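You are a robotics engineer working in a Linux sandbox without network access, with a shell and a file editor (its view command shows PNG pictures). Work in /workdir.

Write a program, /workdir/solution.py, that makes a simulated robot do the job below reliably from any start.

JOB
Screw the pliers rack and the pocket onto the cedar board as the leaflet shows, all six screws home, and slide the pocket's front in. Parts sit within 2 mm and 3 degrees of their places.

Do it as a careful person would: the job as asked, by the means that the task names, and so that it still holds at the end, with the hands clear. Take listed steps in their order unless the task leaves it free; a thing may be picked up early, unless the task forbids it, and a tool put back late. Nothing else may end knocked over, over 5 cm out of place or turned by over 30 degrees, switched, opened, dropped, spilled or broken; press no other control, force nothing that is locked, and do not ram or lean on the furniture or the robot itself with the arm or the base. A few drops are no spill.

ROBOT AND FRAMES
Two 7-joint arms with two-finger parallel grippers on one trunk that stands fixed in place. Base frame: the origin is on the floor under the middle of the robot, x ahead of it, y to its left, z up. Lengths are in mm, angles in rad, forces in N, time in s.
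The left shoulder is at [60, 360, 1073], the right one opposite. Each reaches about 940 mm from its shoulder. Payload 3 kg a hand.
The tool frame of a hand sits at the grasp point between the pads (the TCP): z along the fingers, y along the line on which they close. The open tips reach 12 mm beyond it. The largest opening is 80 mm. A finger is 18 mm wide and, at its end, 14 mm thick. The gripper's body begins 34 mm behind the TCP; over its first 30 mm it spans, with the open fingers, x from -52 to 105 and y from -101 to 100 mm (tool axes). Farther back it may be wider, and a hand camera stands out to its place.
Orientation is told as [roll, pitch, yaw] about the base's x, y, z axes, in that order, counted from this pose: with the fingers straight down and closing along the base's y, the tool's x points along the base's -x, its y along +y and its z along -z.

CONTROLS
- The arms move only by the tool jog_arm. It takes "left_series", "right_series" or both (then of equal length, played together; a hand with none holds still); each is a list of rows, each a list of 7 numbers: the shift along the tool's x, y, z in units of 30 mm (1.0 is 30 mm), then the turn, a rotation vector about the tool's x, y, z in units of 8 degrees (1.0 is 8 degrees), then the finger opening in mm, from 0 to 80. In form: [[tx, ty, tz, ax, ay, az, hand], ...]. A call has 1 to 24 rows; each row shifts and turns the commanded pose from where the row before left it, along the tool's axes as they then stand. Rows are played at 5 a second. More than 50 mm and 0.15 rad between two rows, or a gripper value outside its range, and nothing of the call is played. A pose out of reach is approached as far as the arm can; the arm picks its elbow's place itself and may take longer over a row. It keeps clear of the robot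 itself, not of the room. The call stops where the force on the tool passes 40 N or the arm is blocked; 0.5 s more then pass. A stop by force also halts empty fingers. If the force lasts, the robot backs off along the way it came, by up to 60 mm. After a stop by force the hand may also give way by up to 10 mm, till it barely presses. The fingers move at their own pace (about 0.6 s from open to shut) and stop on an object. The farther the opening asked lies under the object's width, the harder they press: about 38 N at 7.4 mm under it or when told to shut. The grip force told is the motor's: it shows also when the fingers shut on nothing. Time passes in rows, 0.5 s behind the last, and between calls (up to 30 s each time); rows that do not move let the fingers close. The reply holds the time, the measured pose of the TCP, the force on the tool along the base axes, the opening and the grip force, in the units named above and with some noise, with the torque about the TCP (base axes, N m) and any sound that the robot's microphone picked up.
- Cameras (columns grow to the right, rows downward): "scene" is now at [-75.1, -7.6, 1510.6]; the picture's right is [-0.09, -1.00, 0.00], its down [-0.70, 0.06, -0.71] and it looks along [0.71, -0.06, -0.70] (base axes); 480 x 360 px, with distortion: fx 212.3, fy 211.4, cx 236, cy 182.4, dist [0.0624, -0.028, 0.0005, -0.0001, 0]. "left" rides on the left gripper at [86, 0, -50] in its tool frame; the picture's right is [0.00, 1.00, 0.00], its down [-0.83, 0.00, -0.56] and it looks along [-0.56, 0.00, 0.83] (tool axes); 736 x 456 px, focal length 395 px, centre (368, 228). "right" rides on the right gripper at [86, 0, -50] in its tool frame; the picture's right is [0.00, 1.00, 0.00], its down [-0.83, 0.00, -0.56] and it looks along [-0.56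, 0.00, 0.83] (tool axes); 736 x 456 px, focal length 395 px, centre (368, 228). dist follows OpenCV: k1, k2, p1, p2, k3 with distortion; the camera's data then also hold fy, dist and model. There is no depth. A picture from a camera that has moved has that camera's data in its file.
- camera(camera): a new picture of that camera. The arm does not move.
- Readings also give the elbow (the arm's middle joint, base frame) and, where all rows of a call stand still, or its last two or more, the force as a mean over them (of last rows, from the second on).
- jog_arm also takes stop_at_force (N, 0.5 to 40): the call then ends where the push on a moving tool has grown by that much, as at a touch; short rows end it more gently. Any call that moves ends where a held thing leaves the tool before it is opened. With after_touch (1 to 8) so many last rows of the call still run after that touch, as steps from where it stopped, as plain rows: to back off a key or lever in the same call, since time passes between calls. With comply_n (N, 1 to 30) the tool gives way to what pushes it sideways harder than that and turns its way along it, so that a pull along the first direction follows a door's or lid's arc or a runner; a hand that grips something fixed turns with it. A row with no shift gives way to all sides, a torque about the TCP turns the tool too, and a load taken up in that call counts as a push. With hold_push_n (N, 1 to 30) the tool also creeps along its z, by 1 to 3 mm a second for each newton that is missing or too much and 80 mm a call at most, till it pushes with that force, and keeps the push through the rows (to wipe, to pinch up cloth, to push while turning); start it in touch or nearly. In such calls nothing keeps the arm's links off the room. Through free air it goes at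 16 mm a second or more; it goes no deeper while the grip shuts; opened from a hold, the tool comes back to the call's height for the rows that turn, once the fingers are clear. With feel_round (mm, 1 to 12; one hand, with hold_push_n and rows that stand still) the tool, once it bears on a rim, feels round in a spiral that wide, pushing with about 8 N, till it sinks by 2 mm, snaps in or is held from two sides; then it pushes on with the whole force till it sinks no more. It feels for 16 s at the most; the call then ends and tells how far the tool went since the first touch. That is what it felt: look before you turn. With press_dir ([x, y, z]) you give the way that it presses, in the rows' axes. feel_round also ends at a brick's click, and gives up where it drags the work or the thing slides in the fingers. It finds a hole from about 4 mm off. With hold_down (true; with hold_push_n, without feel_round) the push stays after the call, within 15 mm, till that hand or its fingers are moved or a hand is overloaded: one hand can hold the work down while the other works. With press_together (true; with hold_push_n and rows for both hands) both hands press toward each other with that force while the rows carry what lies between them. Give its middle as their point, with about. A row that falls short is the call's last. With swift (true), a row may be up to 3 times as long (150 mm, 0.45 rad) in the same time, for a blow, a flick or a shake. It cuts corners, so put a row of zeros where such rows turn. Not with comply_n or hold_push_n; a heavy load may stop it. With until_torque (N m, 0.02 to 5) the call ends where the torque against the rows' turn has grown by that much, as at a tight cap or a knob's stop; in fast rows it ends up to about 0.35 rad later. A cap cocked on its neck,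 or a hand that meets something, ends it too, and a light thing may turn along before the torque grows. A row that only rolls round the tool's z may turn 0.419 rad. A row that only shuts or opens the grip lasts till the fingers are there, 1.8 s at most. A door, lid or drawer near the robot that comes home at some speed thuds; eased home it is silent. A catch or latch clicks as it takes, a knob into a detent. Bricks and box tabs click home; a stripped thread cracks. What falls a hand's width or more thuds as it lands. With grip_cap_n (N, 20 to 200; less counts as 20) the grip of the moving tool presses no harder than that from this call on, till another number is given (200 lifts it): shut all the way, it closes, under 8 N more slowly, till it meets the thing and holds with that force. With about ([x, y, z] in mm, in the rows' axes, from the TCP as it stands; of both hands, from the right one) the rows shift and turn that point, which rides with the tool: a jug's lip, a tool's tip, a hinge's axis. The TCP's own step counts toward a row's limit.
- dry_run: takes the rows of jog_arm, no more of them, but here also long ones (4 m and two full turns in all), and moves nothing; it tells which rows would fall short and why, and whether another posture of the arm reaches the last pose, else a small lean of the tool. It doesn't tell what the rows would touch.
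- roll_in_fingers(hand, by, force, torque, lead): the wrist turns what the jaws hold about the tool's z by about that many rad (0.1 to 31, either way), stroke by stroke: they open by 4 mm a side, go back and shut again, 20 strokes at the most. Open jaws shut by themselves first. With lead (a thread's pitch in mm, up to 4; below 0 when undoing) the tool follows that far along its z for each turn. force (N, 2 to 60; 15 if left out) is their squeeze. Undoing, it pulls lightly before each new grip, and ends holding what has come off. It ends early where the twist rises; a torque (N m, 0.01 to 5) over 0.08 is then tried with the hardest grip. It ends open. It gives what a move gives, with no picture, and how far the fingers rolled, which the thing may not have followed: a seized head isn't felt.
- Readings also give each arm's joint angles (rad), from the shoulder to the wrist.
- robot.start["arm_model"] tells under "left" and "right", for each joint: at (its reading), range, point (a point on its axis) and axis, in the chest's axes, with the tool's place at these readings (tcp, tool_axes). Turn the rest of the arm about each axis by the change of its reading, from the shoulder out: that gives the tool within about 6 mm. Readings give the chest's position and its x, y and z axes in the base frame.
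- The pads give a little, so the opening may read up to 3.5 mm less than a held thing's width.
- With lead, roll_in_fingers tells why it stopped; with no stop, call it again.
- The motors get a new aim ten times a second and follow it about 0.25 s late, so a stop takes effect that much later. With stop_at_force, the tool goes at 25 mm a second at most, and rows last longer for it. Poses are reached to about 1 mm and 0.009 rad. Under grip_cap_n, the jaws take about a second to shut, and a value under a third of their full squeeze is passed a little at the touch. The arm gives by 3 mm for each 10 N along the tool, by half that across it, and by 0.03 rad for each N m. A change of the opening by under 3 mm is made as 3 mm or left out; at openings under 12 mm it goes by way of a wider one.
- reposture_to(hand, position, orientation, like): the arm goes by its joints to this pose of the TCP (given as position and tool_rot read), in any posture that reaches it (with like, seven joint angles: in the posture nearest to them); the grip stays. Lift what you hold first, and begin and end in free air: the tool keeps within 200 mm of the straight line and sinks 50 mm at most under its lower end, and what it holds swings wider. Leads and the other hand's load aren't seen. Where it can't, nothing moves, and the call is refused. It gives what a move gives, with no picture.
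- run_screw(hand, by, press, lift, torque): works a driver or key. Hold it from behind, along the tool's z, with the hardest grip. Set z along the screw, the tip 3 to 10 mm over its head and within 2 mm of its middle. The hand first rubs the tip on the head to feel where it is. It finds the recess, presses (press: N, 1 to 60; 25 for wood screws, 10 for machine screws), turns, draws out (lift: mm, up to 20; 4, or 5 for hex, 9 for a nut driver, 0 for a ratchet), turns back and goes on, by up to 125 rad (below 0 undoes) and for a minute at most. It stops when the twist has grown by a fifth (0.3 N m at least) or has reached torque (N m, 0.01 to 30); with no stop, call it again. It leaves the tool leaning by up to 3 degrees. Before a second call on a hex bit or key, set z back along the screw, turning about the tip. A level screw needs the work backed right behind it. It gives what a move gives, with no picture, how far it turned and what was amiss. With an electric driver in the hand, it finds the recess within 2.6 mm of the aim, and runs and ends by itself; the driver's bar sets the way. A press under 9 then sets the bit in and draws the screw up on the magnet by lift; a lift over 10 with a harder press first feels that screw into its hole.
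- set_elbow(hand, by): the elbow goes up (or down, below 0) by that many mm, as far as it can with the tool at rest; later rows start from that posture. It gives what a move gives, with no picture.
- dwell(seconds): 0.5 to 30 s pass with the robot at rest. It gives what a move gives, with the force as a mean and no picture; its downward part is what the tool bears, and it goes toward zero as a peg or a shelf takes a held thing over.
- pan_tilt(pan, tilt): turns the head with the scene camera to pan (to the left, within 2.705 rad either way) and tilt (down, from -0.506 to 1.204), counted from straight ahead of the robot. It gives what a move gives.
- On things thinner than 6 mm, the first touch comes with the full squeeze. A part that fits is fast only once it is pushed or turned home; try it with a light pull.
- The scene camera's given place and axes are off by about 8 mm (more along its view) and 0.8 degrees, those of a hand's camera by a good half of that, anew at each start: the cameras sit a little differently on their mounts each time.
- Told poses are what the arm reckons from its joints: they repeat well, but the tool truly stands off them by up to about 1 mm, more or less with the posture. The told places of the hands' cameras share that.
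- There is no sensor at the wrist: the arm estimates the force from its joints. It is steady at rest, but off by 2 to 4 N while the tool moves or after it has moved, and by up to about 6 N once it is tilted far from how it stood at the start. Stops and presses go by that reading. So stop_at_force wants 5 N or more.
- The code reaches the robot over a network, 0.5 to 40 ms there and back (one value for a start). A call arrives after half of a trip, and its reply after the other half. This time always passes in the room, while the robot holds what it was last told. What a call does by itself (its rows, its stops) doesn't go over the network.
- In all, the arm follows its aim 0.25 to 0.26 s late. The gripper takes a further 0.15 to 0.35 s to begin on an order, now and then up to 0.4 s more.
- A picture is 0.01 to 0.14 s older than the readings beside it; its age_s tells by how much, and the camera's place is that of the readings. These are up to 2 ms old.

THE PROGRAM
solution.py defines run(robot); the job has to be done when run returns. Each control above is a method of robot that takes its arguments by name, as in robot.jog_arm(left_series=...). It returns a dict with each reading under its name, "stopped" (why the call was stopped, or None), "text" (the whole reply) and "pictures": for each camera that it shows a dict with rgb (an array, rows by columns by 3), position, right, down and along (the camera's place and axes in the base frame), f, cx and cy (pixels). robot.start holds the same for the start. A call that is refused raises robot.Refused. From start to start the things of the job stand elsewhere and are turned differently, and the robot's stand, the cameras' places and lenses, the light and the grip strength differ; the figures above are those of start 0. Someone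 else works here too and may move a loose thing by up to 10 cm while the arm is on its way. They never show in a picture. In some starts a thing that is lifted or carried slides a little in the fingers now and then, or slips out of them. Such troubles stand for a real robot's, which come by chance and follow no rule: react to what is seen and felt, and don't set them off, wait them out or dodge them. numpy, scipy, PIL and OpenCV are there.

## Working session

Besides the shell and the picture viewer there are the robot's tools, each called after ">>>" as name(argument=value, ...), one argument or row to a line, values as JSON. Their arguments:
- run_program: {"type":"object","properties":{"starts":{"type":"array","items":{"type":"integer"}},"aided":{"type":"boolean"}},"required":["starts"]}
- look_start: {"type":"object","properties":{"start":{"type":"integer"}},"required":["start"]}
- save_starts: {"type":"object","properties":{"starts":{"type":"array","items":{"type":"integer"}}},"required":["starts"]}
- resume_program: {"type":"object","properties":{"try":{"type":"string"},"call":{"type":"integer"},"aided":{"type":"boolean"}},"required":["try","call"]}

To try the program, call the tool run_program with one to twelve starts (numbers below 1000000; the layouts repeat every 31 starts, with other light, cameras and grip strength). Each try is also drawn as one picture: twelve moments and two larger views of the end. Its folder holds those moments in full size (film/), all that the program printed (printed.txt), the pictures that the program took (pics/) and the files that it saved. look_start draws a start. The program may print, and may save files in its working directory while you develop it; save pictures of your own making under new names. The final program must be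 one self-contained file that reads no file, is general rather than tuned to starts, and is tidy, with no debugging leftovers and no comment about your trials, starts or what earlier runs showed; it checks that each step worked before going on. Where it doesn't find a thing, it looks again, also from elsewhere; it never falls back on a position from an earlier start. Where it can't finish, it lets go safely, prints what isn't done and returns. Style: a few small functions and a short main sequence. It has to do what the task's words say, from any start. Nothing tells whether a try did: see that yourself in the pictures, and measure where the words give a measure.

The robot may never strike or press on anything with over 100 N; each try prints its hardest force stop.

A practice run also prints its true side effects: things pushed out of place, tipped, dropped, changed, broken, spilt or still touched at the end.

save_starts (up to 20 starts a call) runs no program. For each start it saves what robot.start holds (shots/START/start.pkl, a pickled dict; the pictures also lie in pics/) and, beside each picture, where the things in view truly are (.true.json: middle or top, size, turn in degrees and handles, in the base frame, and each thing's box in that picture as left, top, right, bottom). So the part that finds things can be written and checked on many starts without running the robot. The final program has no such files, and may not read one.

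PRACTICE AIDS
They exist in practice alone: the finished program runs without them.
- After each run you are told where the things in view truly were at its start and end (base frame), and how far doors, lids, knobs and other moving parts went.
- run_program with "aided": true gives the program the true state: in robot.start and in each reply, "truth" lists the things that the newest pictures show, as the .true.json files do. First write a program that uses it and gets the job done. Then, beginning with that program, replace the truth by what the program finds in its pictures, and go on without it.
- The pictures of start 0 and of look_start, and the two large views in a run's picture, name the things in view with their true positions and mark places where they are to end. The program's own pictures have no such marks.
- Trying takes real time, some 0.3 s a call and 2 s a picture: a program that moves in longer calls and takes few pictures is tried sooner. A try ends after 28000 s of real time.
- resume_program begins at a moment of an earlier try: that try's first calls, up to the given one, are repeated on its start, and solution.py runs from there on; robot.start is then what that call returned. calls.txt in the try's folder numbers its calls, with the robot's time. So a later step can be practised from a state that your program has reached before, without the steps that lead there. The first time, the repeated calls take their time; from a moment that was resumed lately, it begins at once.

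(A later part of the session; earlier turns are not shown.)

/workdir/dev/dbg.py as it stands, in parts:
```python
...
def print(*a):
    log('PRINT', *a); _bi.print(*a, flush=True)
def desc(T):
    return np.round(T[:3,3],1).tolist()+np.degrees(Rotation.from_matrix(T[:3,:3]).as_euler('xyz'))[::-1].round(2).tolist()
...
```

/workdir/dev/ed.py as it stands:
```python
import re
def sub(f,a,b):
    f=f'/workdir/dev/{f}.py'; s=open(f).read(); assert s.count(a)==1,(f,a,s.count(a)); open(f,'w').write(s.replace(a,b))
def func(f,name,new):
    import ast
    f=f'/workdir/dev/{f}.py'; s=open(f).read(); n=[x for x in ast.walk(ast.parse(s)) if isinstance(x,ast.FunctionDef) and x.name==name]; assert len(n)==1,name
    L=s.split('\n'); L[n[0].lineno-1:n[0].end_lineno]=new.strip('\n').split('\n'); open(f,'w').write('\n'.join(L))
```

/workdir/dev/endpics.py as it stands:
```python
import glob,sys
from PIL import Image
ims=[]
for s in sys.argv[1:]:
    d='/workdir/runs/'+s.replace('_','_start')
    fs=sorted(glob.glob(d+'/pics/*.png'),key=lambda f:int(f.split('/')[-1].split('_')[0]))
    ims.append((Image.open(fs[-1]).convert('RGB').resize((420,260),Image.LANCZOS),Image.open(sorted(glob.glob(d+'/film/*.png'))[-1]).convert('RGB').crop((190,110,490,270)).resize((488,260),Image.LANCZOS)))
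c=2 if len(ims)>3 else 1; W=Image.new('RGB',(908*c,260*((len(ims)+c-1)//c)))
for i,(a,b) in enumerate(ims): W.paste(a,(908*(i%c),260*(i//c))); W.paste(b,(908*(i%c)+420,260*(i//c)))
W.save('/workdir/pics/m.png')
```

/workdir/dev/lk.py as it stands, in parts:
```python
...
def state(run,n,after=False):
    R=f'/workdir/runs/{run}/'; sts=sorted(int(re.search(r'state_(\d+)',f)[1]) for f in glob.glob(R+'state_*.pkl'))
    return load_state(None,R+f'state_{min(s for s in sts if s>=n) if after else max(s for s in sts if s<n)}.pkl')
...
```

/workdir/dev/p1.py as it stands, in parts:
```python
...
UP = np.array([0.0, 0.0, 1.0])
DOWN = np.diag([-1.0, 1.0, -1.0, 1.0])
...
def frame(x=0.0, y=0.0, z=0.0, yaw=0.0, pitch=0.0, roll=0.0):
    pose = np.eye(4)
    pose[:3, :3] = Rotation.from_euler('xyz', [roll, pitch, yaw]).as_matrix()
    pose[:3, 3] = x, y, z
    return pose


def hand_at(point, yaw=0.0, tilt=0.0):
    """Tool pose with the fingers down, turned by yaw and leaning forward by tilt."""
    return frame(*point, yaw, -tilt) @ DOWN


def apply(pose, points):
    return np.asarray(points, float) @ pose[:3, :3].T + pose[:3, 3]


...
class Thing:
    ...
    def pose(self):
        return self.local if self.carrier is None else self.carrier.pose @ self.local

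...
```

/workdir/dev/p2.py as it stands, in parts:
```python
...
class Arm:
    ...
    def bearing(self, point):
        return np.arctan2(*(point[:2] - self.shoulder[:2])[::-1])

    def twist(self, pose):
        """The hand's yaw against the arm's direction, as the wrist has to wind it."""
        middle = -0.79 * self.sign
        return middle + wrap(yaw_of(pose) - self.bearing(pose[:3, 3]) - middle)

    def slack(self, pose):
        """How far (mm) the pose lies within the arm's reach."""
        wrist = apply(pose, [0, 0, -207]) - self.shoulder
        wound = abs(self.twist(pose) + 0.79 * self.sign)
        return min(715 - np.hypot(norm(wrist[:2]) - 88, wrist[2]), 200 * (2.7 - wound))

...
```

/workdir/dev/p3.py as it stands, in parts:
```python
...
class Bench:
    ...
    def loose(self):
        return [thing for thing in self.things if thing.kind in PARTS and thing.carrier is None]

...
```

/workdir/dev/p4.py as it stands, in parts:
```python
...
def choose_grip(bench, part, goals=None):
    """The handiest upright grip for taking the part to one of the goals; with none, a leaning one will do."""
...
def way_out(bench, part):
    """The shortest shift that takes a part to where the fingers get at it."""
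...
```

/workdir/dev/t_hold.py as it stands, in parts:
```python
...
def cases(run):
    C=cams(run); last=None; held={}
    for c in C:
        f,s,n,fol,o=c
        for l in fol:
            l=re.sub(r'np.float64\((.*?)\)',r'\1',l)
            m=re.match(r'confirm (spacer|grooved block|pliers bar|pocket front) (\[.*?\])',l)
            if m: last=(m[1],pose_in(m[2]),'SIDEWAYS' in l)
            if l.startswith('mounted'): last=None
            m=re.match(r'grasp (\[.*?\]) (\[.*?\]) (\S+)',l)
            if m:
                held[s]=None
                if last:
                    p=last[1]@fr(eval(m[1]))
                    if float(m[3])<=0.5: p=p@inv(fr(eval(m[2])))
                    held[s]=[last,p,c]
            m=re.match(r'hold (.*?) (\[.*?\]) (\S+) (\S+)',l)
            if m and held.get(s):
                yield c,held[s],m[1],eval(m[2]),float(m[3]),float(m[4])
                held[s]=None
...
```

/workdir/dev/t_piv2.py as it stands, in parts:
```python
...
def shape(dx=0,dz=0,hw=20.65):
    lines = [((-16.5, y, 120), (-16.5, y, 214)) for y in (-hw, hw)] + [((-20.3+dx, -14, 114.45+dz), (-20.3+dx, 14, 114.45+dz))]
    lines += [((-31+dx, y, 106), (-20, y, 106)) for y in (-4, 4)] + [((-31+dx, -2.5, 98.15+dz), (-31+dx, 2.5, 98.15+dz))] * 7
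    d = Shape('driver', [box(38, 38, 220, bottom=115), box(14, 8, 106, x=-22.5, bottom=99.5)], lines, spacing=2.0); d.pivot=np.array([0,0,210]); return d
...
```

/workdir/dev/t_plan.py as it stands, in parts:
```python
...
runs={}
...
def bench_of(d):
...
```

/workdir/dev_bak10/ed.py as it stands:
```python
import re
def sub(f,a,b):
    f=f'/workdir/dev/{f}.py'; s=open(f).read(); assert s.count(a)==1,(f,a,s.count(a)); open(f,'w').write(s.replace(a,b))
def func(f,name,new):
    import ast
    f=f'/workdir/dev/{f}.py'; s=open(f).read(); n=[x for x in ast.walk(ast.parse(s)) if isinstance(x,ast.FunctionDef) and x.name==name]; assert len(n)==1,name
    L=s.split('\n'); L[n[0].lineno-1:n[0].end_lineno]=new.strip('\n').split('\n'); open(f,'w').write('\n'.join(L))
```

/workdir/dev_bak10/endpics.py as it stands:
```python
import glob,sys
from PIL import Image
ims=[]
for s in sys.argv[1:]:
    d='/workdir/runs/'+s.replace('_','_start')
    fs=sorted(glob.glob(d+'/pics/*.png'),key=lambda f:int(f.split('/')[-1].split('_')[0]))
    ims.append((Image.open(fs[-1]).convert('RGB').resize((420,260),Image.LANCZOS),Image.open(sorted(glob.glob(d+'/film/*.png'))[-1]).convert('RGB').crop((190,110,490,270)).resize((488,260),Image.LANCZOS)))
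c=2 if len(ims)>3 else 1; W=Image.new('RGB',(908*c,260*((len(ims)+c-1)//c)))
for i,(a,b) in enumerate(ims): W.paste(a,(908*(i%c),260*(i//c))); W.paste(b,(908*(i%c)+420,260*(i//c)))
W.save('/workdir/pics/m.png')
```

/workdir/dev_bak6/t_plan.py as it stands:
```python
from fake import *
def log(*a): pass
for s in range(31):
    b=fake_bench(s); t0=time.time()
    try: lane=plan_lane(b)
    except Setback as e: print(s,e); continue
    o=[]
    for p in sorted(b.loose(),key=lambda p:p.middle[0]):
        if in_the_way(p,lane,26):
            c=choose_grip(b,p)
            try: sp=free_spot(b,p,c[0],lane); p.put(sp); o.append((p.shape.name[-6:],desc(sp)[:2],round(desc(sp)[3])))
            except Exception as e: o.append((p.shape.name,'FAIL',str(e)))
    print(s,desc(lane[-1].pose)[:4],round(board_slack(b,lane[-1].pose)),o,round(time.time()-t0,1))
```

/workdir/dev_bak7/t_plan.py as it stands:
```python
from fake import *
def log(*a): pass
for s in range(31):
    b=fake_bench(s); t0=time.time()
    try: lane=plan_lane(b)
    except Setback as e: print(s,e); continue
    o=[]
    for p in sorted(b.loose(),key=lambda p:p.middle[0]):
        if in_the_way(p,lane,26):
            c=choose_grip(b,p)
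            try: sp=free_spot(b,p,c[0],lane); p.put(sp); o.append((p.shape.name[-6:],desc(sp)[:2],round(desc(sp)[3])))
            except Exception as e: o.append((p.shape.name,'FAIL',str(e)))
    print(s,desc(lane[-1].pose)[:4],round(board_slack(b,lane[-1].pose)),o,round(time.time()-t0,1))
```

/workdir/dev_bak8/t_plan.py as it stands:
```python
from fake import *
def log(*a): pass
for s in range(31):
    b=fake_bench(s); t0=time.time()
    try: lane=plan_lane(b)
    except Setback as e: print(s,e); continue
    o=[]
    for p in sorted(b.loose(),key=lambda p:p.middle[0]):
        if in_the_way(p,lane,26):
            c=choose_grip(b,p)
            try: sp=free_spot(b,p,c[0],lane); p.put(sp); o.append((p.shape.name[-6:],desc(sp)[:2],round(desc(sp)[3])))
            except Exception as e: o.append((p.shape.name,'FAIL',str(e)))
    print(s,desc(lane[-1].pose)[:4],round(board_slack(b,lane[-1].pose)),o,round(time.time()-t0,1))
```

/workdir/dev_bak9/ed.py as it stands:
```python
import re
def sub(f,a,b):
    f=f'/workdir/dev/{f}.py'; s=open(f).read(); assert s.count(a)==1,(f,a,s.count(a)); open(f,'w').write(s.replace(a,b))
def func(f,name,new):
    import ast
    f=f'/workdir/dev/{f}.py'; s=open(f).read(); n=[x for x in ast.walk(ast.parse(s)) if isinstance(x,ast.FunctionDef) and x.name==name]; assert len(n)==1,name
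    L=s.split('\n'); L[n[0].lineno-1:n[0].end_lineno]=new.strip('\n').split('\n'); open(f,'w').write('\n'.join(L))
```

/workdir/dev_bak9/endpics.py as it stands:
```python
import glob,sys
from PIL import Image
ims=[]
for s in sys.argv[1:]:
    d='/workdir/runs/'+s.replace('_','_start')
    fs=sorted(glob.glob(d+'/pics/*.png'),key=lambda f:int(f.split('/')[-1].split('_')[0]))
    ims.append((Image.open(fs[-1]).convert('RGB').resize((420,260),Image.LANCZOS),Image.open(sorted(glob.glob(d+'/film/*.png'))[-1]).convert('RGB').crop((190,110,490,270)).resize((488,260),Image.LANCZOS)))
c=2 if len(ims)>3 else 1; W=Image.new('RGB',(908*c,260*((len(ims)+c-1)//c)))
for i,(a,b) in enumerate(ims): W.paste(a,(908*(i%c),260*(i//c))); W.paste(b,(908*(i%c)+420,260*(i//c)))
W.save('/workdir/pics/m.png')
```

>>> save_starts(
  starts=[1079,1080,1081,1082,1083,1084,1085,1086,1087,1088,1089,1090,1091,1092,1093,1094,1095,1096,1097,1098],
)

```text
shots/1079: start.pkl, pics/000_scene.true.json, pics/000_right.true.json, pics/000_left.true.json
shots/1080: start.pkl, pics/000_scene.true.json, pics/000_right.true.json, pics/000_left.true.json
shots/1081: start.pkl, pics/000_scene.true.json, pics/000_right.true.json, pics/000_left.true.json
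shots/1082: start.pkl, pics/000_scene.true.json, pics/000_right.true.json, pics/000_left.true.json
shots/1083: start.pkl, pics/000_scene.true.json, pics/000_right.true.json, pics/000_left.true.json
shots/1084: start.pkl, pics/000_scene.true.json, pics/000_right.true.json, pics/000_left.true.json
shots/1085: start.pkl, pics/000_scene.true.json, pics/000_right.true.json, pics/000_left.true.json
shots/1086: start.pkl, pics/000_scene.true.json, pics/000_right.true.json, pics/000_left.true.json
shots/1087: start.pkl, pics/000_scene.true.json, pics/000_right.true.json, pics/000_left.true.json
shots/1088: start.pkl, pics/000_scene.true.json, pics/000_right.true.json, pics/000_left.true.json
shots/1089: start.pkl, pics/000_scene.true.json, pics/000_right.true.json, pics/000_left.true.json
shots/1090: start.pkl, pics/000_scene.true.json, pics/000_right.true.json, pics/000_left.true.json
shots/1091: start.pkl, pics/000_scene.true.json, pics/000_right.true.json, pics/000_left.true.json
shots/1092: start.pkl, pics/000_scene.true.json, pics/000_right.true.json, pics/000_left.true.json
shots/1093: start.pkl, pics/000_scene.true.json, pics/000_right.true.json, pics/000_left.true.json
shots/1094: start.pkl, pics/000_scene.true.json, pics/000_right.true.json, pics/000_left.true.json
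shots/1095: start.pkl, pics/000_scene.true.json, pics/000_right.true.json, pics/000_left.true.json
shots/1096: start.pkl, pics/000_scene.true.json, pics/000_right.true.json, pics/000_left.true.json
shots/1097: start.pkl, pics/000_scene.true.json, pics/000_right.true.json, pics/000_left.true.json
shots/1098: start.pkl, pics/000_scene.true.json, pics/000_right.true.json, pics/000_left.true.json
```

```bash
cd /workdir; cat > dev/expo.py <<'E'
import glob,cv2,numpy as np,re,sys
rows=[]
for f in glob.glob('/workdir/shots/*/pics/*.png'):
    n=int(re.search(r'shots/(\d+)',f)[1])
    if n<200: continue
    im=cv2.imread(f); rows.append((int(np.median(im)),n,f.split('_')[-1][:-4],f))
rows.sort(); print(len(rows)//3,[r[:3] for r in rows[:5]],[r[:3] for r in rows[-10:]])
h=[r for r in rows if r[2]!='scene']
ims=[cv2.resize(cv2.imread(r[3]),(368,228)) for r in h[-7:-1]+h[:2]]
cv2.imwrite('pics/m.png',np.vstack([np.hstack(ims[:4]),np.hstack(ims[4:])])); print([r[:3] for r in h[-7:-1]+h[:2]])
E
python3 dev/expo.py
```

```text
100 [(73, 1072, 'left'), (75, 1035, 'right'), (76, 1031, 'left'), (77, 1012, 'right'), (78, 1040, 'left')] [(131, 1084, 'right'), (132, 1050, 'scene'), (132, 1058, 'scene'), (134, 1038, 'scene'), (135, 1007, 'right'), (139, 1022, 'scene'), (147, 1065, 'scene'), (151, 1000, 'left'), (204, 1009, 'scene'), (255, 206, 'right')]
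[(123, 1062, 'right'), (128, 1009, 'left'), (130, 1050, 'left'), (131, 1084, 'right'), (135, 1007, 'right'), (151, 1000, 'left'), (73, 1072, 'left'), (75, 1035, 'right')]
```

View /workdir/pics/m.png

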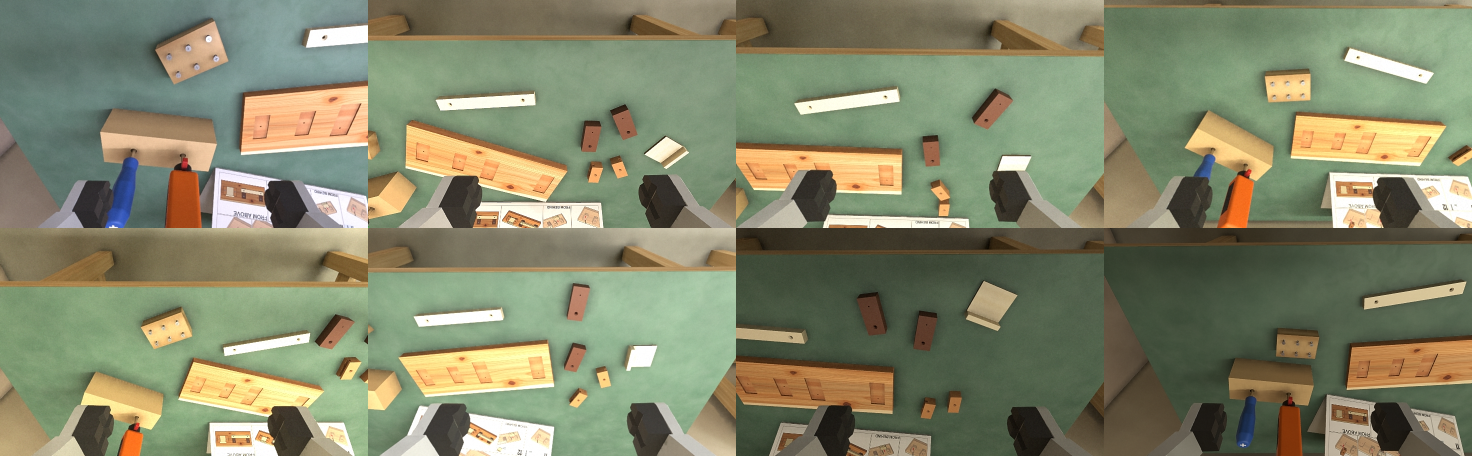

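```bash
cd /workdir; f(){ sed -n "$2,$3p" runs/054_start$1/trace.txt | sed 's/np.float64//g; s/jog_arm //' | grep -v " camera " | cut -c1-165; echo; }; f 203 327 337; f 207 110 119; f 207 783 805; f 208 141 151; python3 dev/endpics.py 054_203 054_204 054_207 054_208 054_209
```

```text
driver [-0.6, -0.0, -0.4, -0.0, 0.17, -0.04] tip in tool [59.81, -0.54, 188.74]
confirm board [674.3, -11.9, 738.8, -102.25] [0.42 0.   0.99 0.82] 
confirm spacer [675.4, -6.9, 754.8, -12.78] [0.12 0.01 1.   0.59] 
moved [ 0.3  1.4 -1.2] local [-5.1, -0.1, 16.0, 89.47, 0.0, 0.0]
STATE 186
=== STEP place the bar
  #187 {'right': 11} t=305.4 | [560.0, -450.2, 1080.5] [0.0, 0.002, 0.002] F[-0.4, 1.6, -3.4] T[-0.15, -0.01, 0.01] o42.0 g33.5 J[-0.2, -0.1, -0.0, 2.2, -0.0, 1.1, -
  #188 {'left': 16} t=309.3 | [579.9, 240.2, 799.3] [0.002, -0.004, -1.567] F[0.5, -1.6, -1.2] T[0.35, -0.07, 0.29] o48.5 g0.1 J[0.2, 0.4, 0.0, 2.3, -0.0, 0.4, -1.3]
confirm pliers bar [580.5, 246.3, 740.0, -93.12] [6.29 0.06 0.   0.  ] 
PRINT Trying to place the bar: the pliers bar is not where it should be.

STATE 72
=== STEP place the left spacer
  #73 {'left': 14} t=129.2 | [678.4, 416.6, 864.4] [0.0, 0.195, -0.005] F[-0.5, -0.1, -0.5] T[0.0, -0.11, 0.16] o0.0 g19.0 J[0.1, 0.6, -0.2, 1.8, 0.1, 1.0, -0.2] lef
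confirm spacer [680.4, 419.6, 740.0, -0.28] [0.57 0.   0.95 0.63] 
marks spacer [[3.9, 1.6]] [[0.0, 0.0]]
  #75 {'left': 7} t=131.3 | [677.9, 324.0, 863.9] [0.007, 0.202, 0.477] F[-0.3, 0.1, -0.8] T[-0.08, -0.01, 0.31] o0.0 g19.3 J[0.2, 0.6, -0.2, 1.8, 0.3, 1.0, 0.4] lef
confirm spacer [685.5, 330.4, 740.0, 33.11] [9.23 0.1  0.08 0.  ] 
PRINT Trying to place the left spacer: the spacer is not where it should be.

STATE 411
=== STEP fetch the front
  #412 {'left': 15} t=680.2 | [932.8, 400.0, 803.1] [0.0, -0.45, 0.396] F[0.6, 1.5, 2.0] T[0.03, 0.11, 0.18] o79.8 g0.1 J[0.1, 1.5, -0.3, 0.5, 0.1, 0.8, 0.4] left jo
confirm pocket front [909.1, 390.0, 740.0, 22.54] [1.99 0.   0.62 0.33] 
ends 0.9
  #414 {'left': 4} t=681.2 | [931.8, 400.0, 795.5] [-0.002, -0.45, 0.398] F[2.6, 2.4, 1.2] T[-0.21, 0.26, 0.13] o79.8 g0.1 J[0.1, 1.5, -0.3, 0.5, 0.1, 0.8, 0.4] left
   settle [  3.21   0.75 -12.5 ] 0.15
  #415 {'left': 5} t=682.1 | [931.5, 399.9, 793.7] [-0.002, -0.45, 0.396] F[2.5, 2.3, 2.0] T[-0.14, 0.18, 0.13] o79.8 g0.1 J[0.1, 1.5, -0.3, 0.4, 0.1, 0.8, 0.4] left
   settle [  3.51   0.85 -10.7 ] 0.09
  #416 {'left': 5} t=683.0 | [931.2, 400.1, 791.6] [-0.002, -0.45, 0.396] F[2.0, 2.4, 1.7] T[-0.28, 0.22, 0.29] o79.8 g0.0 J[0.1, 1.5, -0.3, 0.5, 0.1, 0.8, 0.4] left
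   settle [ 3.81  0.65 -8.6 ] 0.09
  #417 {'left': 4} t=683.8 | [931.3, 400.2, 791.4] [-0.002, -0.452, 0.396] F[1.9, 2.1, 2.1] T[-0.29, 0.18, 0.13] o79.8 g0.2 J[0.1, 1.5, -0.3, 0.5, 0.1, 0.8, 0.4] lef
   settle [ 3.71  0.55 -8.4 ] 0.07
  #418 {'left': 4} t=685.5 | [930.2, 399.8, 786.5] [0.0, -0.45, 0.396] F[1.5, 2.6, 1.4] T[-0.11, 0.04, -0.02] o79.8 g0.0 J[0.0, 1.5, -0.2, 0.5, 0.0, 0.7, 0.4] left j
   settle [ 4.81  0.95 -3.5 ] 0.09
  #419 {'left': 4} t=686.3 | [930.3, 399.7, 787.0] [0.0, -0.45, 0.396] F[1.1, 1.2, 1.8] T[-0.02, 0.02, 0.05] o79.8 g0.1 J[0.0, 1.5, -0.2, 0.4, 0.0, 0.8, 0.4] left ha
   settle [ 4.71  1.05 -4.  ] 0.09
  #420 {'left': 4} t=687.0 | [930.3, 400.1, 788.0] [0.0, -0.448, 0.396] F[0.6, 2.5, -0.1] T[-0.17, -0.08, 0.04] o79.8 g0.0 J[0.0, 1.5, -0.2, 0.4, 0.0, 0.8, 0.4] left
   settle [ 4.71  0.65 -5.  ] 0.1
  #421 {'left': 4} t=687.7 | [929.9, 400.3, 787.2] [0.0, -0.45, 0.398] F[0.4, 2.0, 3.2] T[-0.1, 0.07, -0.13] o79.8 g0.1 J[0.0, 1.5, -0.2, 0.4, 0.0, 0.8, 0.4] left ha
   settle [ 5.11  0.45 -4.2 ] 0.15
PRINT Trying to fetch the front: the left hand does not settle at its place.

confirm spacer [597.4, 256.6, 740.0, 26.02] [0.67 0.   0.97 0.83] 
marks spacer [[4.1, 1.6]] [[0.0, 0.0]]
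  #98 {'left': 8} t=169.4 | [703.4, 426.4, 861.5] [0.0, 0.197, 0.005] F[0.0, -0.7, -1.4] T[-0.07, 0.02, -0.05] o0.0 g21.4 J[-0.0, 0.7, -0.1, 1.6, 0.0, 1.0, -0.1] lef
confirm spacer [700.1, 420.2, 740.0, -0.17] [0.24 0.01 0.96 0.67] 
marks spacer [[4.0, 1.6]] [[0.0, 0.0]]
  #100 {'left': 9} t=172.2 | [596.5, 257.4, 801.6] [0.003, -0.002, 0.443] F[-0.5, -0.3, -1.3] T[-0.16, -0.19, -0.04] o56.4 g0.0 J[0.3, 0.5, -0.1, 2.2, 0.1, 0.5, 0.6]
confirm spacer [598.4, 256.6, 740.0, 32.13] [1.03 0.11 0.14 0.19] 
PRINT Trying to place the left spacer: the spacer is not where it should be.
```

View /workdir/pics/m.png

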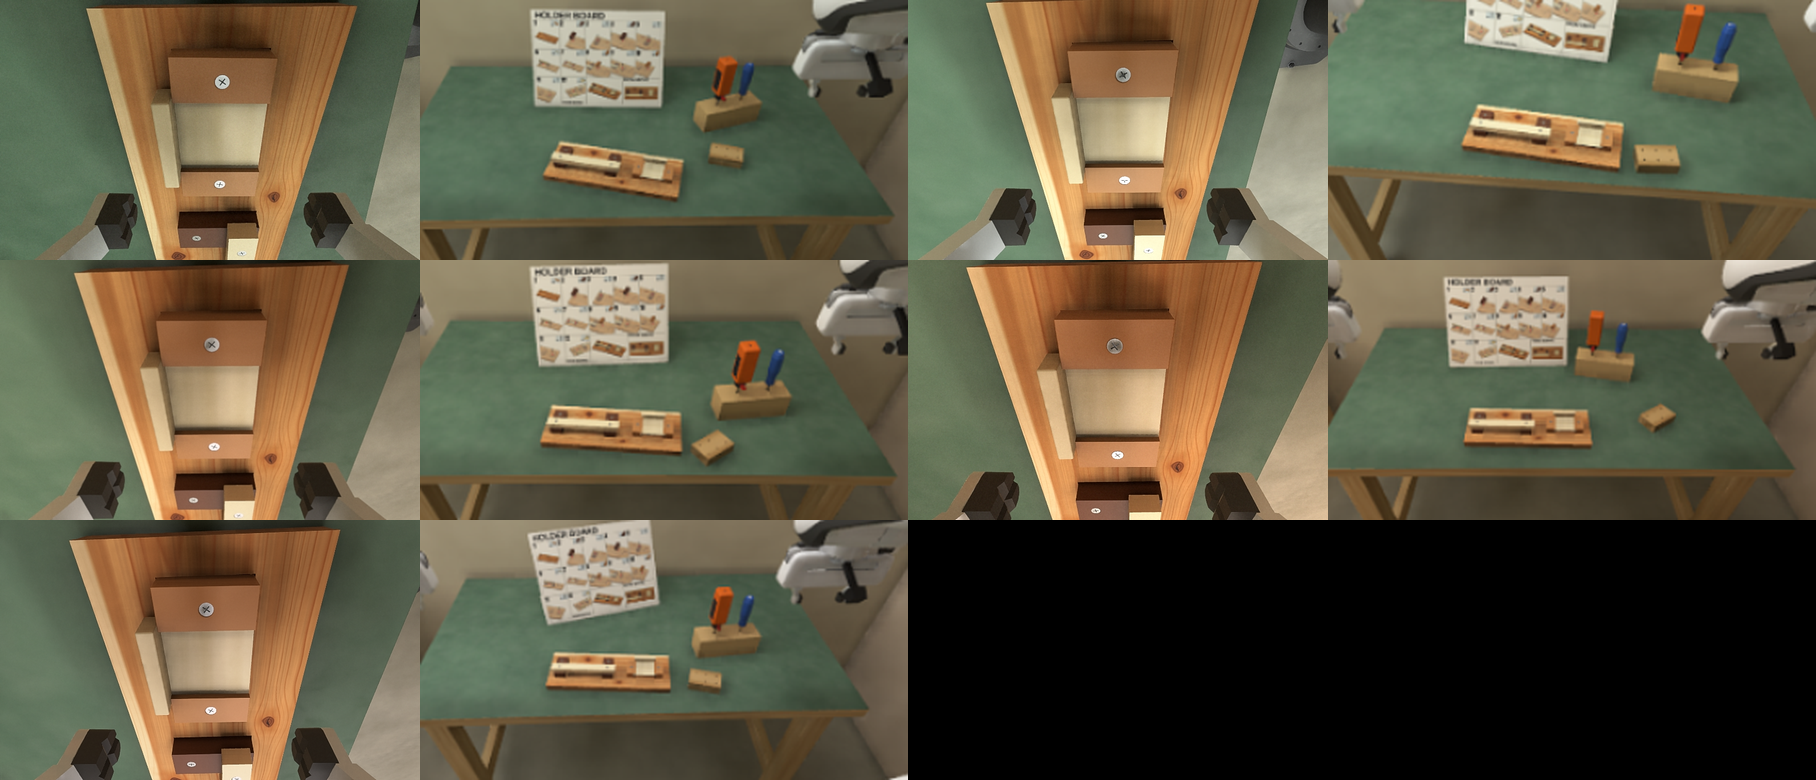

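```bash
cd /workdir; sed -n "785p;806,850p" runs/054_start207/trace.txt | sed 's/np.float64//g; s/jog_arm //' | grep -v " camera \|^confirm [bstg]" | cut -c1-60,130-330 | head -24; cd dev; cat > t_reach.py <<'E'
from lk import *
b=state('054_start207',100); rows=[]
for f in glob.glob('/workdir/runs/04[5-9]_*/trace.txt')+glob.glob('/workdir/runs/05*/trace.txt'):
    L=open(f).read().split('\n')
    for a,l in zip(L,L[1:]):
        if l.startswith('   settle') and ' F[' in a:
            side=re.search(r"'(left|right)'",a)[1]; p,r=map(eval,re.search(r'\| (\[.*?\]) (\[.*?\])',a).groups())
            m=np.array(re.search(r'\[(.*?)\]',l)[1].split(),float); goal=frame(*(p+m),r[2],r[1],r[0])@DOWN
            rows.append((getattr(b,side).slack(goal),norm(m),side,f.split('/')[3],a.split()[0],re.search(r'J(\[.*?\])',a)[1]))
rows.sort(); seen=set()
for r in rows:
    if r[0]<9 and r[3] not in seen: seen.add(r[3]); print(round(r[0],1),round(r[1],1),*r[2:])
E
python3 t_reach.py
```

```text
  #412 {'left': 15} t=680.2 | [932.8, 400.0, 803.1] [0.0, -05, -0.3, 0.5, 0.1, 0.8, 0.4] left joints allow a turn about the tool's z of: [4.189, -1.745]
STATE 421
=== STEP get ready
  #422 {'left': 7} t=689.7 | [930.5, 400.6, 870.6] [0.0, -0.2, -0.2, 0.8, -0.0, 0.7, 0.4] left joints allow a turn about the tool's z of: [4.363, -1.745]
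  #423 {'right': 2} t=690.6 | [559.6, -449.0, 1079.5] [0.0, 0.2, -0.1, -0.0, 2.2, 0.0, 1.1, -0.2] right joints allow a turn about the tool's z of: [2.269, -3.491]
  #424 {'left': 12, 'right': 12} t=693.7 | [559.7, 381.9, 10] o79.8 g0.0 J[0.0, -0.1, -0.1, 2.2, -0.0, 1.0, -0.0] | [560.0, -379.7, 1060.2] [0.0, 0.005, -0.002] F[1.2, -0.2, 0.2] T[-0.12, 0.01, 0.09] o80.1 g0.1 J[-0.1, -0.1, 0.1, 2.2, 0.0, 1.0, -0.0] left joint
confirm pocket front [908.7, 388.5, 740.0, 22.97] [1.57 0.01
STATE 426
=== STEP fetch the front
  #427 {'right': 5} t=695.6 | [559.8, -450.3, 1080.4] [0.0, 2, -0.1, -0.0, 2.2, -0.0, 1.1, -0.2] right joints allow a turn about the tool's z of: [2.269, -3.491]
  #428 {'left': 15} t=699.1 | [934.3, 399.6, 803.8] [-0.002, 1.4, -0.2, 0.7, -0.0, 0.6, 0.5] left joints allow a turn about the tool's z of: [4.363, -1.745]
confirm pocket front [909.1, 388.9, 740.0, 22.6] [0.52 0.01 
ends 0.99
  #430 {'left': 4} t=700.5 | [934.8, 398.8, 783.5] [0.005, - 1.5, -0.2, 0.5, -0.0, 0.7, 0.5] left joints allow a turn about the tool's z of: [4.189, -1.571]
   settle [ 0.11  0.87 -0.5 ] 0.05
  #431 {'left': 4} t=701.9 | [934.7, 399.1, 783.0] [0.005, -1.5, -0.2, 0.5, -0.0, 0.7, 0.5] left joints allow a turn about the tool's z of: [4.189, -1.571]
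   settle [0.21 0.57 0.  ] 0.08
  #432 {'left': 4} t=702.8 | [933.3, 399.7, 776.1] [-0.004, .5, -0.2, 0.5, -0.0, 0.7, 0.5] left hand out of reach, approached as far as the arm can: row 2 (row 2: the arm is stretched; short by 7.0 mm and 0.0 rad) left joints allow a turn about the tool's z of:
  #433 {'left': 11, 'stop_at_force': 15} t=704.3 | [932.2, 3.03] o79.8 g0.0 J[0.0, 1.5, -0.2, 0.5, 0.0, 0.7, 0.5] left hand out of reach, approached as far as the arm can: row 5 (row 5: the arm is stretched; short by 3.0 mm and 0.0 rad) left joints allow a turn
  #434 {'left': 6} t=706.4 | [932.2, 399.4, 769.6] [-0.004, , 1.5, -0.2, 0.5, -0.0, 0.7, 0.5] left joints allow a turn about the tool's z of: [4.189, -1.571]
grasp [-1.1, 0.5, 0.7, 0.26, 0.0, 0.0] [1.5, -0.1, -10.9, 0.
  #436 {'left': 6} t=708.2 | [931.6, 399.0, 809.7] [-0.004,  1.3, -0.2, 0.8, 0.0, 0.6, 0.5] left joints allow a turn about the tool's z of: [4.363, -1.745]
put down pocket front [800.0, 380.0, 740.0, 0.08, 0.0, 0.0]
  #437 {'left': 8} t=710.4 | [825.3, 380.5, 809.1] [-0.002, .1, 0.9, 0.0, 1.6, -0.0, 0.1, -0.0] left joints allow a turn about the tool's z of: [4.363, -2.793]
-8.3 4.2 left 048_start180 #489 [0.7, 1.4, -0.2, 0.4, 0.3, 1.4, 0.7]
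1.5 1.0 right 052_start188 #379 [0.1, 1.1, 0.0, 0.7, 0.0, 1.0, -0.1]
1.6 1.5 right 052_start215 #476 [0.1, 1.2, -0.1, 0.5, 0.0, 0.9, 0.2]
2.6 0.8 left 052_start187 #408 [0.1, 1.3, -0.2, 0.7, 0.2, 1.0, 0.6]
2.7 0.3 left 050_start164 #412 [0.2, 1.3, -0.1, 0.7, 0.1, 1.1, 0.1]
2.9 0.7 left 053_start195 #462 [0.2, 1.3, -0.1, 0.8, 0.1, 1.1, 0.1]
3.1 6.9 left 054_start207 #420 [0.0, 1.5, -0.2, 0.4, 0.0, 0.8, 0.4]
3.2 0.2 right 050_start158 #460 [0.0, 1.0, -0.0, 0.8, -0.0, 1.1, 0.1]
3.5 0.5 left 048_start177 #292 [0.2, 1.3, -0.1, 0.7, 0.1, 1.1, 0.1]
3.6 0.6 left 054_start205 #442 [0.2, 1.3, -0.2, 0.8, 0.2, 1.1, 0.8]
3.9 0.8 left 048_start156 #347 [0.2, 1.4, -0.1, 0.6, 0.0, 0.9, 0.3]
3.9 0.1 right 054_start208 #491 [0.2, 1.2, -0.1, 0.6, -0.2, 0.8, 0.5]
4.3 0.6 left 045_start164 #225 [0.1, 1.4, 0.3, 0.7, -0.4, 0.9, 0.2]
4.7 0.3 right 048_start157 #405 [0.1, 1.1, 0.0, 0.7, 0.0, 0.9, -0.1]
5.1 0.7 left 048_start176 #342 [0.1, 1.3, -0.1, 0.8, 0.1, 1.0, 0.2]
5.3 0.6 left 050_start181 #382 [0.1, 1.3, -0.3, 0.7, 0.4, 0.9, 0.0]
5.4 0.3 left 050_start184 #80 [0.3, 1.3, -0.1, 0.8, -0.0, 1.0, 0.7]
5.5 0.5 left 049_start175 #421 [0.1, 1.3, -0.3, 0.7, 0.2, 1.0, 0.2]
5.6 0.5 left 052_start200 #295 [0.1, 1.4, 0.1, 0.6, 0.0, 0.8, -0.4]
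5.7 0.7 left 048_start169 #313 [0.1, 1.4, 0.1, 0.6, 0.0, 0.8, -0.4]
6.1 0.5 left 053_start186 #306 [0.3, 1.4, -0.1, 0.6, 0.2, 0.8, -0.1]
6.2 0.6 left 052_start199 #99 [0.3, 1.3, 0.2, 0.7, -0.2, 0.9, 0.2]
6.4 0.5 left 054_start212 #421 [0.1, 1.3, -0.3, 0.7, 0.3, 0.9, 0.0]
6.4 0.5 left 048_start182 #412 [0.7, 1.2, 0.0, 0.8, -0.0, 1.1, 0.6]
6.9 0.7 left 049_start174 #414 [0.2, 1.3, -0.2, 0.8, 0.2, 1.0, 0.8]
7.1 0.5 left 050_start185 #379 [0.2, 1.3, -0.1, 0.8, 0.0, 0.9, 0.5]
7.5 1.3 left 052_start190 #452 [0.2, 1.2, -0.1, 0.8, 0.1, 1.1, -0.5]
7.6 0.2 left 053_start193 #350 [0.2, 1.3, -0.1, 0.8, 0.1, 1.0, -0.0]
7.8 0.6 left 053_start197 #441 [-0.1, 1.3, -0.1, 0.8, 0.2, 0.9, -0.2]
8.3 0.7 left 048_start159 #448 [0.2, 1.2, -0.1, 0.9, 0.1, 1.1, -0.4]
8.4 1.1 left 050_start162 #354 [0.2, 1.3, -0.0, 0.8, 0.1, 1.0, -0.1]
8.8 0.8 left 054_start204 #423 [0.1, 1.2, -0.2, 0.9, 0.2, 1.1, -0.1]
```

```bash
cd /workdir/dev; cat > t_reach2.py <<'E'
from lk import *
b=state('054_start207',100); rows=[]
def exact(arm,pose):
    w=apply(pose,[0,0,-207])-arm.shoulder; a=w@pose[:3,2]
    return 715-np.hypot(np.sqrt(w@w-a*a)-88,a)
def old(arm,pose):
    w=apply(pose,[0,0,-207])-arm.shoulder
    return 715-np.hypot(norm(w[:2])-88,w[2])
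for f in glob.glob('/workdir/runs/0[345]*/trace.txt'):
    for a in open(f):
        m=re.match(r"  #\d+ jog_arm \{'(left|right)': \d+(, '[sh]|\})",a)
        if m:
            p,r=map(eval,re.search(r'\| (\[.*?\]) (\[.*?\])',a).groups()); arm=getattr(b,m[1]); P=frame(*p,r[2],r[1],r[0])@DOWN
            if min(old(arm,P),exact(arm,P))<12: rows.append((old(arm,P),exact(arm,P),'stretched' in a,-r[1],eval(re.search(r'J(\[.*?\])',a)[1])[3]))
R=np.array(rows,float); print(len(R))
for j in np.unique(R[:,4])[:6]:
    s=R[R[:,4]==j]; print(j,len(s),int(s[:,2].sum()),'old',np.percentile(s[:,0],[0,50,100]).round(1),'exact',np.percentile(s[:,1],[0,50,100]).round(1))
E
python3 t_reach2.py
```

```text
1016
0.4 27 16 old [-4.7  3.2  9.9] exact [-4.6 -4.2 -3.7]
0.5 61 20 old [-10.6   3.9  11.9] exact [-4.8 -4.2 -3.5]
0.6 58 4 old [-2.8  4.5 12.4] exact [-3.9 -2.7 -1.3]
0.7 175 0 old [-0.4  4.7 15.1] exact [-1.6  1.2  3.1]
0.8 391 0 old [ 1.4  8.3 18.2] exact [2.7 6.6 9.5]
0.9 304 0 old [ 8.5 11.3 20.7] exact [ 8.4 10.5 12.4]
```

```bash
cd /workdir/dev; python3 - <<'E'
from ed import *
func('p2','slack','''
    def slack(self, pose):
        """How far (mm) the pose lies within the arm's reach."""
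        flange = apply(inv(pose), self.shoulder) + (0, 0, 207)
        wound = abs(self.twist(pose) + 0.79 * self.sign)
        return min(716 - np.hypot(norm(flange[:2]) - 88, flange[2]), 200 * (2.7 - wound))
''')
E
cat t_plan.py | head -30; python3 t_plan.py | cut -c1-140 | tail -32
```

```text
from lk import *
import time
runs={}
for d in sorted(glob.glob('/workdir/runs/0[45]*_start*')):
    s=int(d.split('start')[1]); T=open(d+'/trace.txt').read() if glob.glob(d+'/trace.txt') else ''
    if glob.glob(d+'/state_0.pkl') and 'calib left' in T and len(glob.glob(d+'/state_*.pkl'))>1: runs[s%31]=d
def bench_of(d):
    run=d.split('/')[-1]; b=state(run,1,after=True); b.things[:]=[t for t in b.things if t.kind is not DRIVER]
    for t in b.things: t.put(NOWHERE); t.shape=t.kind
    L=open(d+'/trace.txt').read().split('\n'); old=None
    for l in L:
        if l.startswith('lane'): old=re.findall(r'\[.*?\]',l)[1]; break
        if l.startswith('grasp') or 'PRINT' in l: break
        m=re.match(r'(found|confirm) ([a-z ]+) \[',l)
        if m:
            p=pose_in(l); p[2,3]=TABLE; c=[t for t in b.things if t.kind.name==m[2]]
            t=min(c,key=lambda t:apart(t.pose,p)[0]) if m[1]=='confirm' else ([t for t in c if t.local is NOWHERE] or c)[0]
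            t.put(p)
    return b,old
if __name__=='__main__':
  for k in sorted(runs):
    b,old=bench_of(runs[k]); t0=time.time()
    try: lane=plan_lane(b)
    except Setback as e: print(k,e); continue
    print(k,runs[k][-12:],desc(b.board.pose)[:2],round(desc(b.board.pose)[3]),'->',desc(lane[-1].pose)[:2],round(desc(lane[-1].pose)[3]),'slack',round(board_slack(b,lane[-1].pose)),'old',old and [round(v) for v in np.array(eval(old))[[0,1,3]]],'margin',round(b.table.margin(apply(lane[-1].pose,corners(BOARD.bounds))).min()),'gap',round(b.stand.gap(lane[-1])),round(time.time()-t0,1))
0 053_start186 [776.6, -88.0] -78 -> [640.0, 20.0] -78 slack 20 old [640, 20, -78] margin 8 gap 165 0.2
1 052_start187 [804.9, -62.5] -75 -> [650.0, 30.0] -78 slack 18 old [640, 20, -78] margin 18 gap 68 0.2
2 052_start188 [774.4, 50.3] -85 -> [670.0, 40.0] -86 slack 21 old [670, 40, -86] margin 68 gap 61 0.2
3 053_start189 [784.3, -80.1] -95 -> [670.0, 0.0] -98 slack 22 old [670, 0, -98] margin 54 gap 123 0.2
4 052_start190 [782.9, -185.9] -91 -> [650.0, -10.0] -94 slack 22 old [650, -10, -94] margin 42 gap 86 0.2
5 053_start191 [764.7, -71.4] -92 -> [670.0, 10.0] -94 slack 20 old [670, 10, -94] margin 62 gap 63 0.2
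6 052_start192 [806.1, -26.9] -80 -> [660.0, 40.0] -82 slack 21 old [660, 40, -82] margin 40 gap 160 0.2
7 053_start193 [798.8, -36.3] -108 -> [670.0, -10.0] -102 slack 24 old [670, -10, -102] margin 38 gap 124 0.2
8 053_start194 [760.2, 51.7] -83 -> [670.0, 40.0] -86 slack 21 old [670, 40, -86] margin 62 gap 31 0.2
9 053_start195 [839.4, -46.8] -90 -> [670.0, 20.0] -90 slack 18 old [670, 30, -90] margin 26 gap 35 0.1
10 053_start196 [852.3, -41.1] -92 -> [670.0, 10.0] -94 slack 20 old [670, 10, -94] margin 19 gap 63 0.1
11 053_start197 [782.9, -6.6] -89 -> [670.0, 20.0] -90 slack 18 old [670, 30, -90] margin 77 gap 98 0.2
12 053_start198 [781.7, -17.5] -86 -> [670.0, 40.0] -86 slack 21 old [670, 40, -86] margin 59 gap 141 0.2
13 052_start199 [822.5, -126.9] -89 -> [660.0, 10.0] -90 slack 19 old [660, 10, -90] margin 64 gap 137 0.2
14 052_start200 [787.3, -66.4] -109 -> [670.0, -10.0] -102 slack 24 old [670, -10, -102] margin 37 gap 108 0.2
15 053_start201 [803.4, -52.3] -105 -> [670.0, -10.0] -102 slack 24 old None margin 38 gap 30 0.2
16 052_start202 [784.1, -35.9] -79 -> [650.0, 20.0] -82 slack 19 old [660, 40, -82] margin 29 gap 96 0.2
17 054_start203 [810.8, -47.7] -113 -> [670.0, -10.0] -102 slack 24 old [670, -10, -102] margin 38 gap 77 0.2
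18 054_start204 [797.3, 39.4] -95 -> [640.0, 50.0] -94 slack 24 old [640, 50, -94] margin 32 gap 24 0.4
19 054_start205 [764.3, -30.0] -99 -> [670.0, 0.0] -98 slack 22 old [670, 0, -98] margin 50 gap 117 0.2
20 049_start175 [770.7, 57.4] -100 -> [650.0, 30.0] -102 slack 18 old [650, 30, -98] margin 18 gap 31 0.2
21 054_start207 [754.5, -0.1] -96 -> [660.0, 30.0] -94 slack 22 old [660, 30, -94] margin 52 gap 21 0.3
22 054_start208 [784.5, -61.2] -89 -> [670.0, 20.0] -90 slack 18 old [660, 10, -90] margin 74 gap 169 0.2
23 054_start209 [762.1, -51.9] -91 -> [670.0, 10.0] -94 slack 20 old [670, 10, -94] margin 61 gap 44 0.2
24 054_start210 [819.5, -36.7] -84 -> [670.0, 40.0] -86 slack 21 old [670, 40, -86] margin 60 gap 79 0.2
25 054_start211 [777.0, -157.7] -84 -> [630.0, -10.0] -86 slack 22 old [630, -10, -86] margin 22 gap 173 0.2
26 054_start212 [785.2, 76.5] -102 -> [660.0, 10.0] -102 slack 23 old [660, 10, -102] margin 31 gap 24 0.2
27 048_start182 [783.2, -74.5] -93 -> [670.0, 10.0] -94 slack 20 old [670, 10, -94] margin 62 gap 134 0.2
28 052_start214 [755.3, -1.8] -88 -> [620.0, 90.0] -86 slack 23 old [620, 90, -86] margin 10 gap 19 1.6
29 052_start215 [820.9, -115.5] -91 -> [670.0, 10.0] -94 slack 20 old [670, 10, -94] margin 14 gap 117 0.2
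30 050_start185 [817.0, -129.7] -94 -> [670.0, 10.0] -94 slack 20 old [670, 10, -94] margin 69 gap 104 0.2
```

```bash
cd /workdir/dev; cat > t_far.py <<'E'
from t_plan import *
for k in sorted(runs):
    b,old=bench_of(runs[k]); arm=b.left
    for part in b.loose():
        c=choose_grip(b,part)
        if c and c[0][2,2]<-0.97: continue
        if c: print(k,part.shape.name,desc(part.pose)[:2],'tilt',round(np.arccos(-c[0][2,2]),2),round(arm.slack(part.pose@c[0]),1)); continue
        try: shift=way_out(b,part)
        except Setback as e: print(k,part.shape.name,desc(part.pose)[:2],e); continue
        point = apply(part.pose, (0, 0, part.shape.face)) + 15 * UP
        touches = [hand_at(point, arm.bearing(point), tilt) for tilt in np.arange(0, 0.66, 0.05)]
        touch = next((touch for touch in touches if min(arm.slack(touch), arm.slack(shift @ touch)) > 3), touches[-1])
        print(k,part.shape.name,desc(part.pose)[:2],'slide',desc(shift)[:2],round(np.arccos(-touch[2,2]),2),round(arm.slack(touch),1))
E
python3 t_far.py
```

```text
0 grooved block [913.3, 144.4] tilt 0.4 0.1
1 grooved block [918.5, 214.4] tilt 0.35 0.7
4 grooved block [830.1, 43.8] tilt 0.25 2.8
5 grooved block [887.2, 138.8] tilt 0.25 3.0
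13 grooved block [869.6, 92.4] tilt 0.25 6.3
14 grooved block [921.5, 194.4] tilt 0.45 5.1
19 grooved block [894.3, 206.9] tilt 0.45 36.6
21 pocket front [908.1, 388.7] slide [-20.0, -0.0] 0.35 5.3
26 pocket front [917.2, 354.6] tilt 0.25 5.2
27 grooved block [934.8, 215.0] tilt 0.5 2.8
30 grooved block [883.6, 224.3] tilt 0.3 22.9
30 grooved block [870.3, 155.4] tilt 0.35 34.4
```

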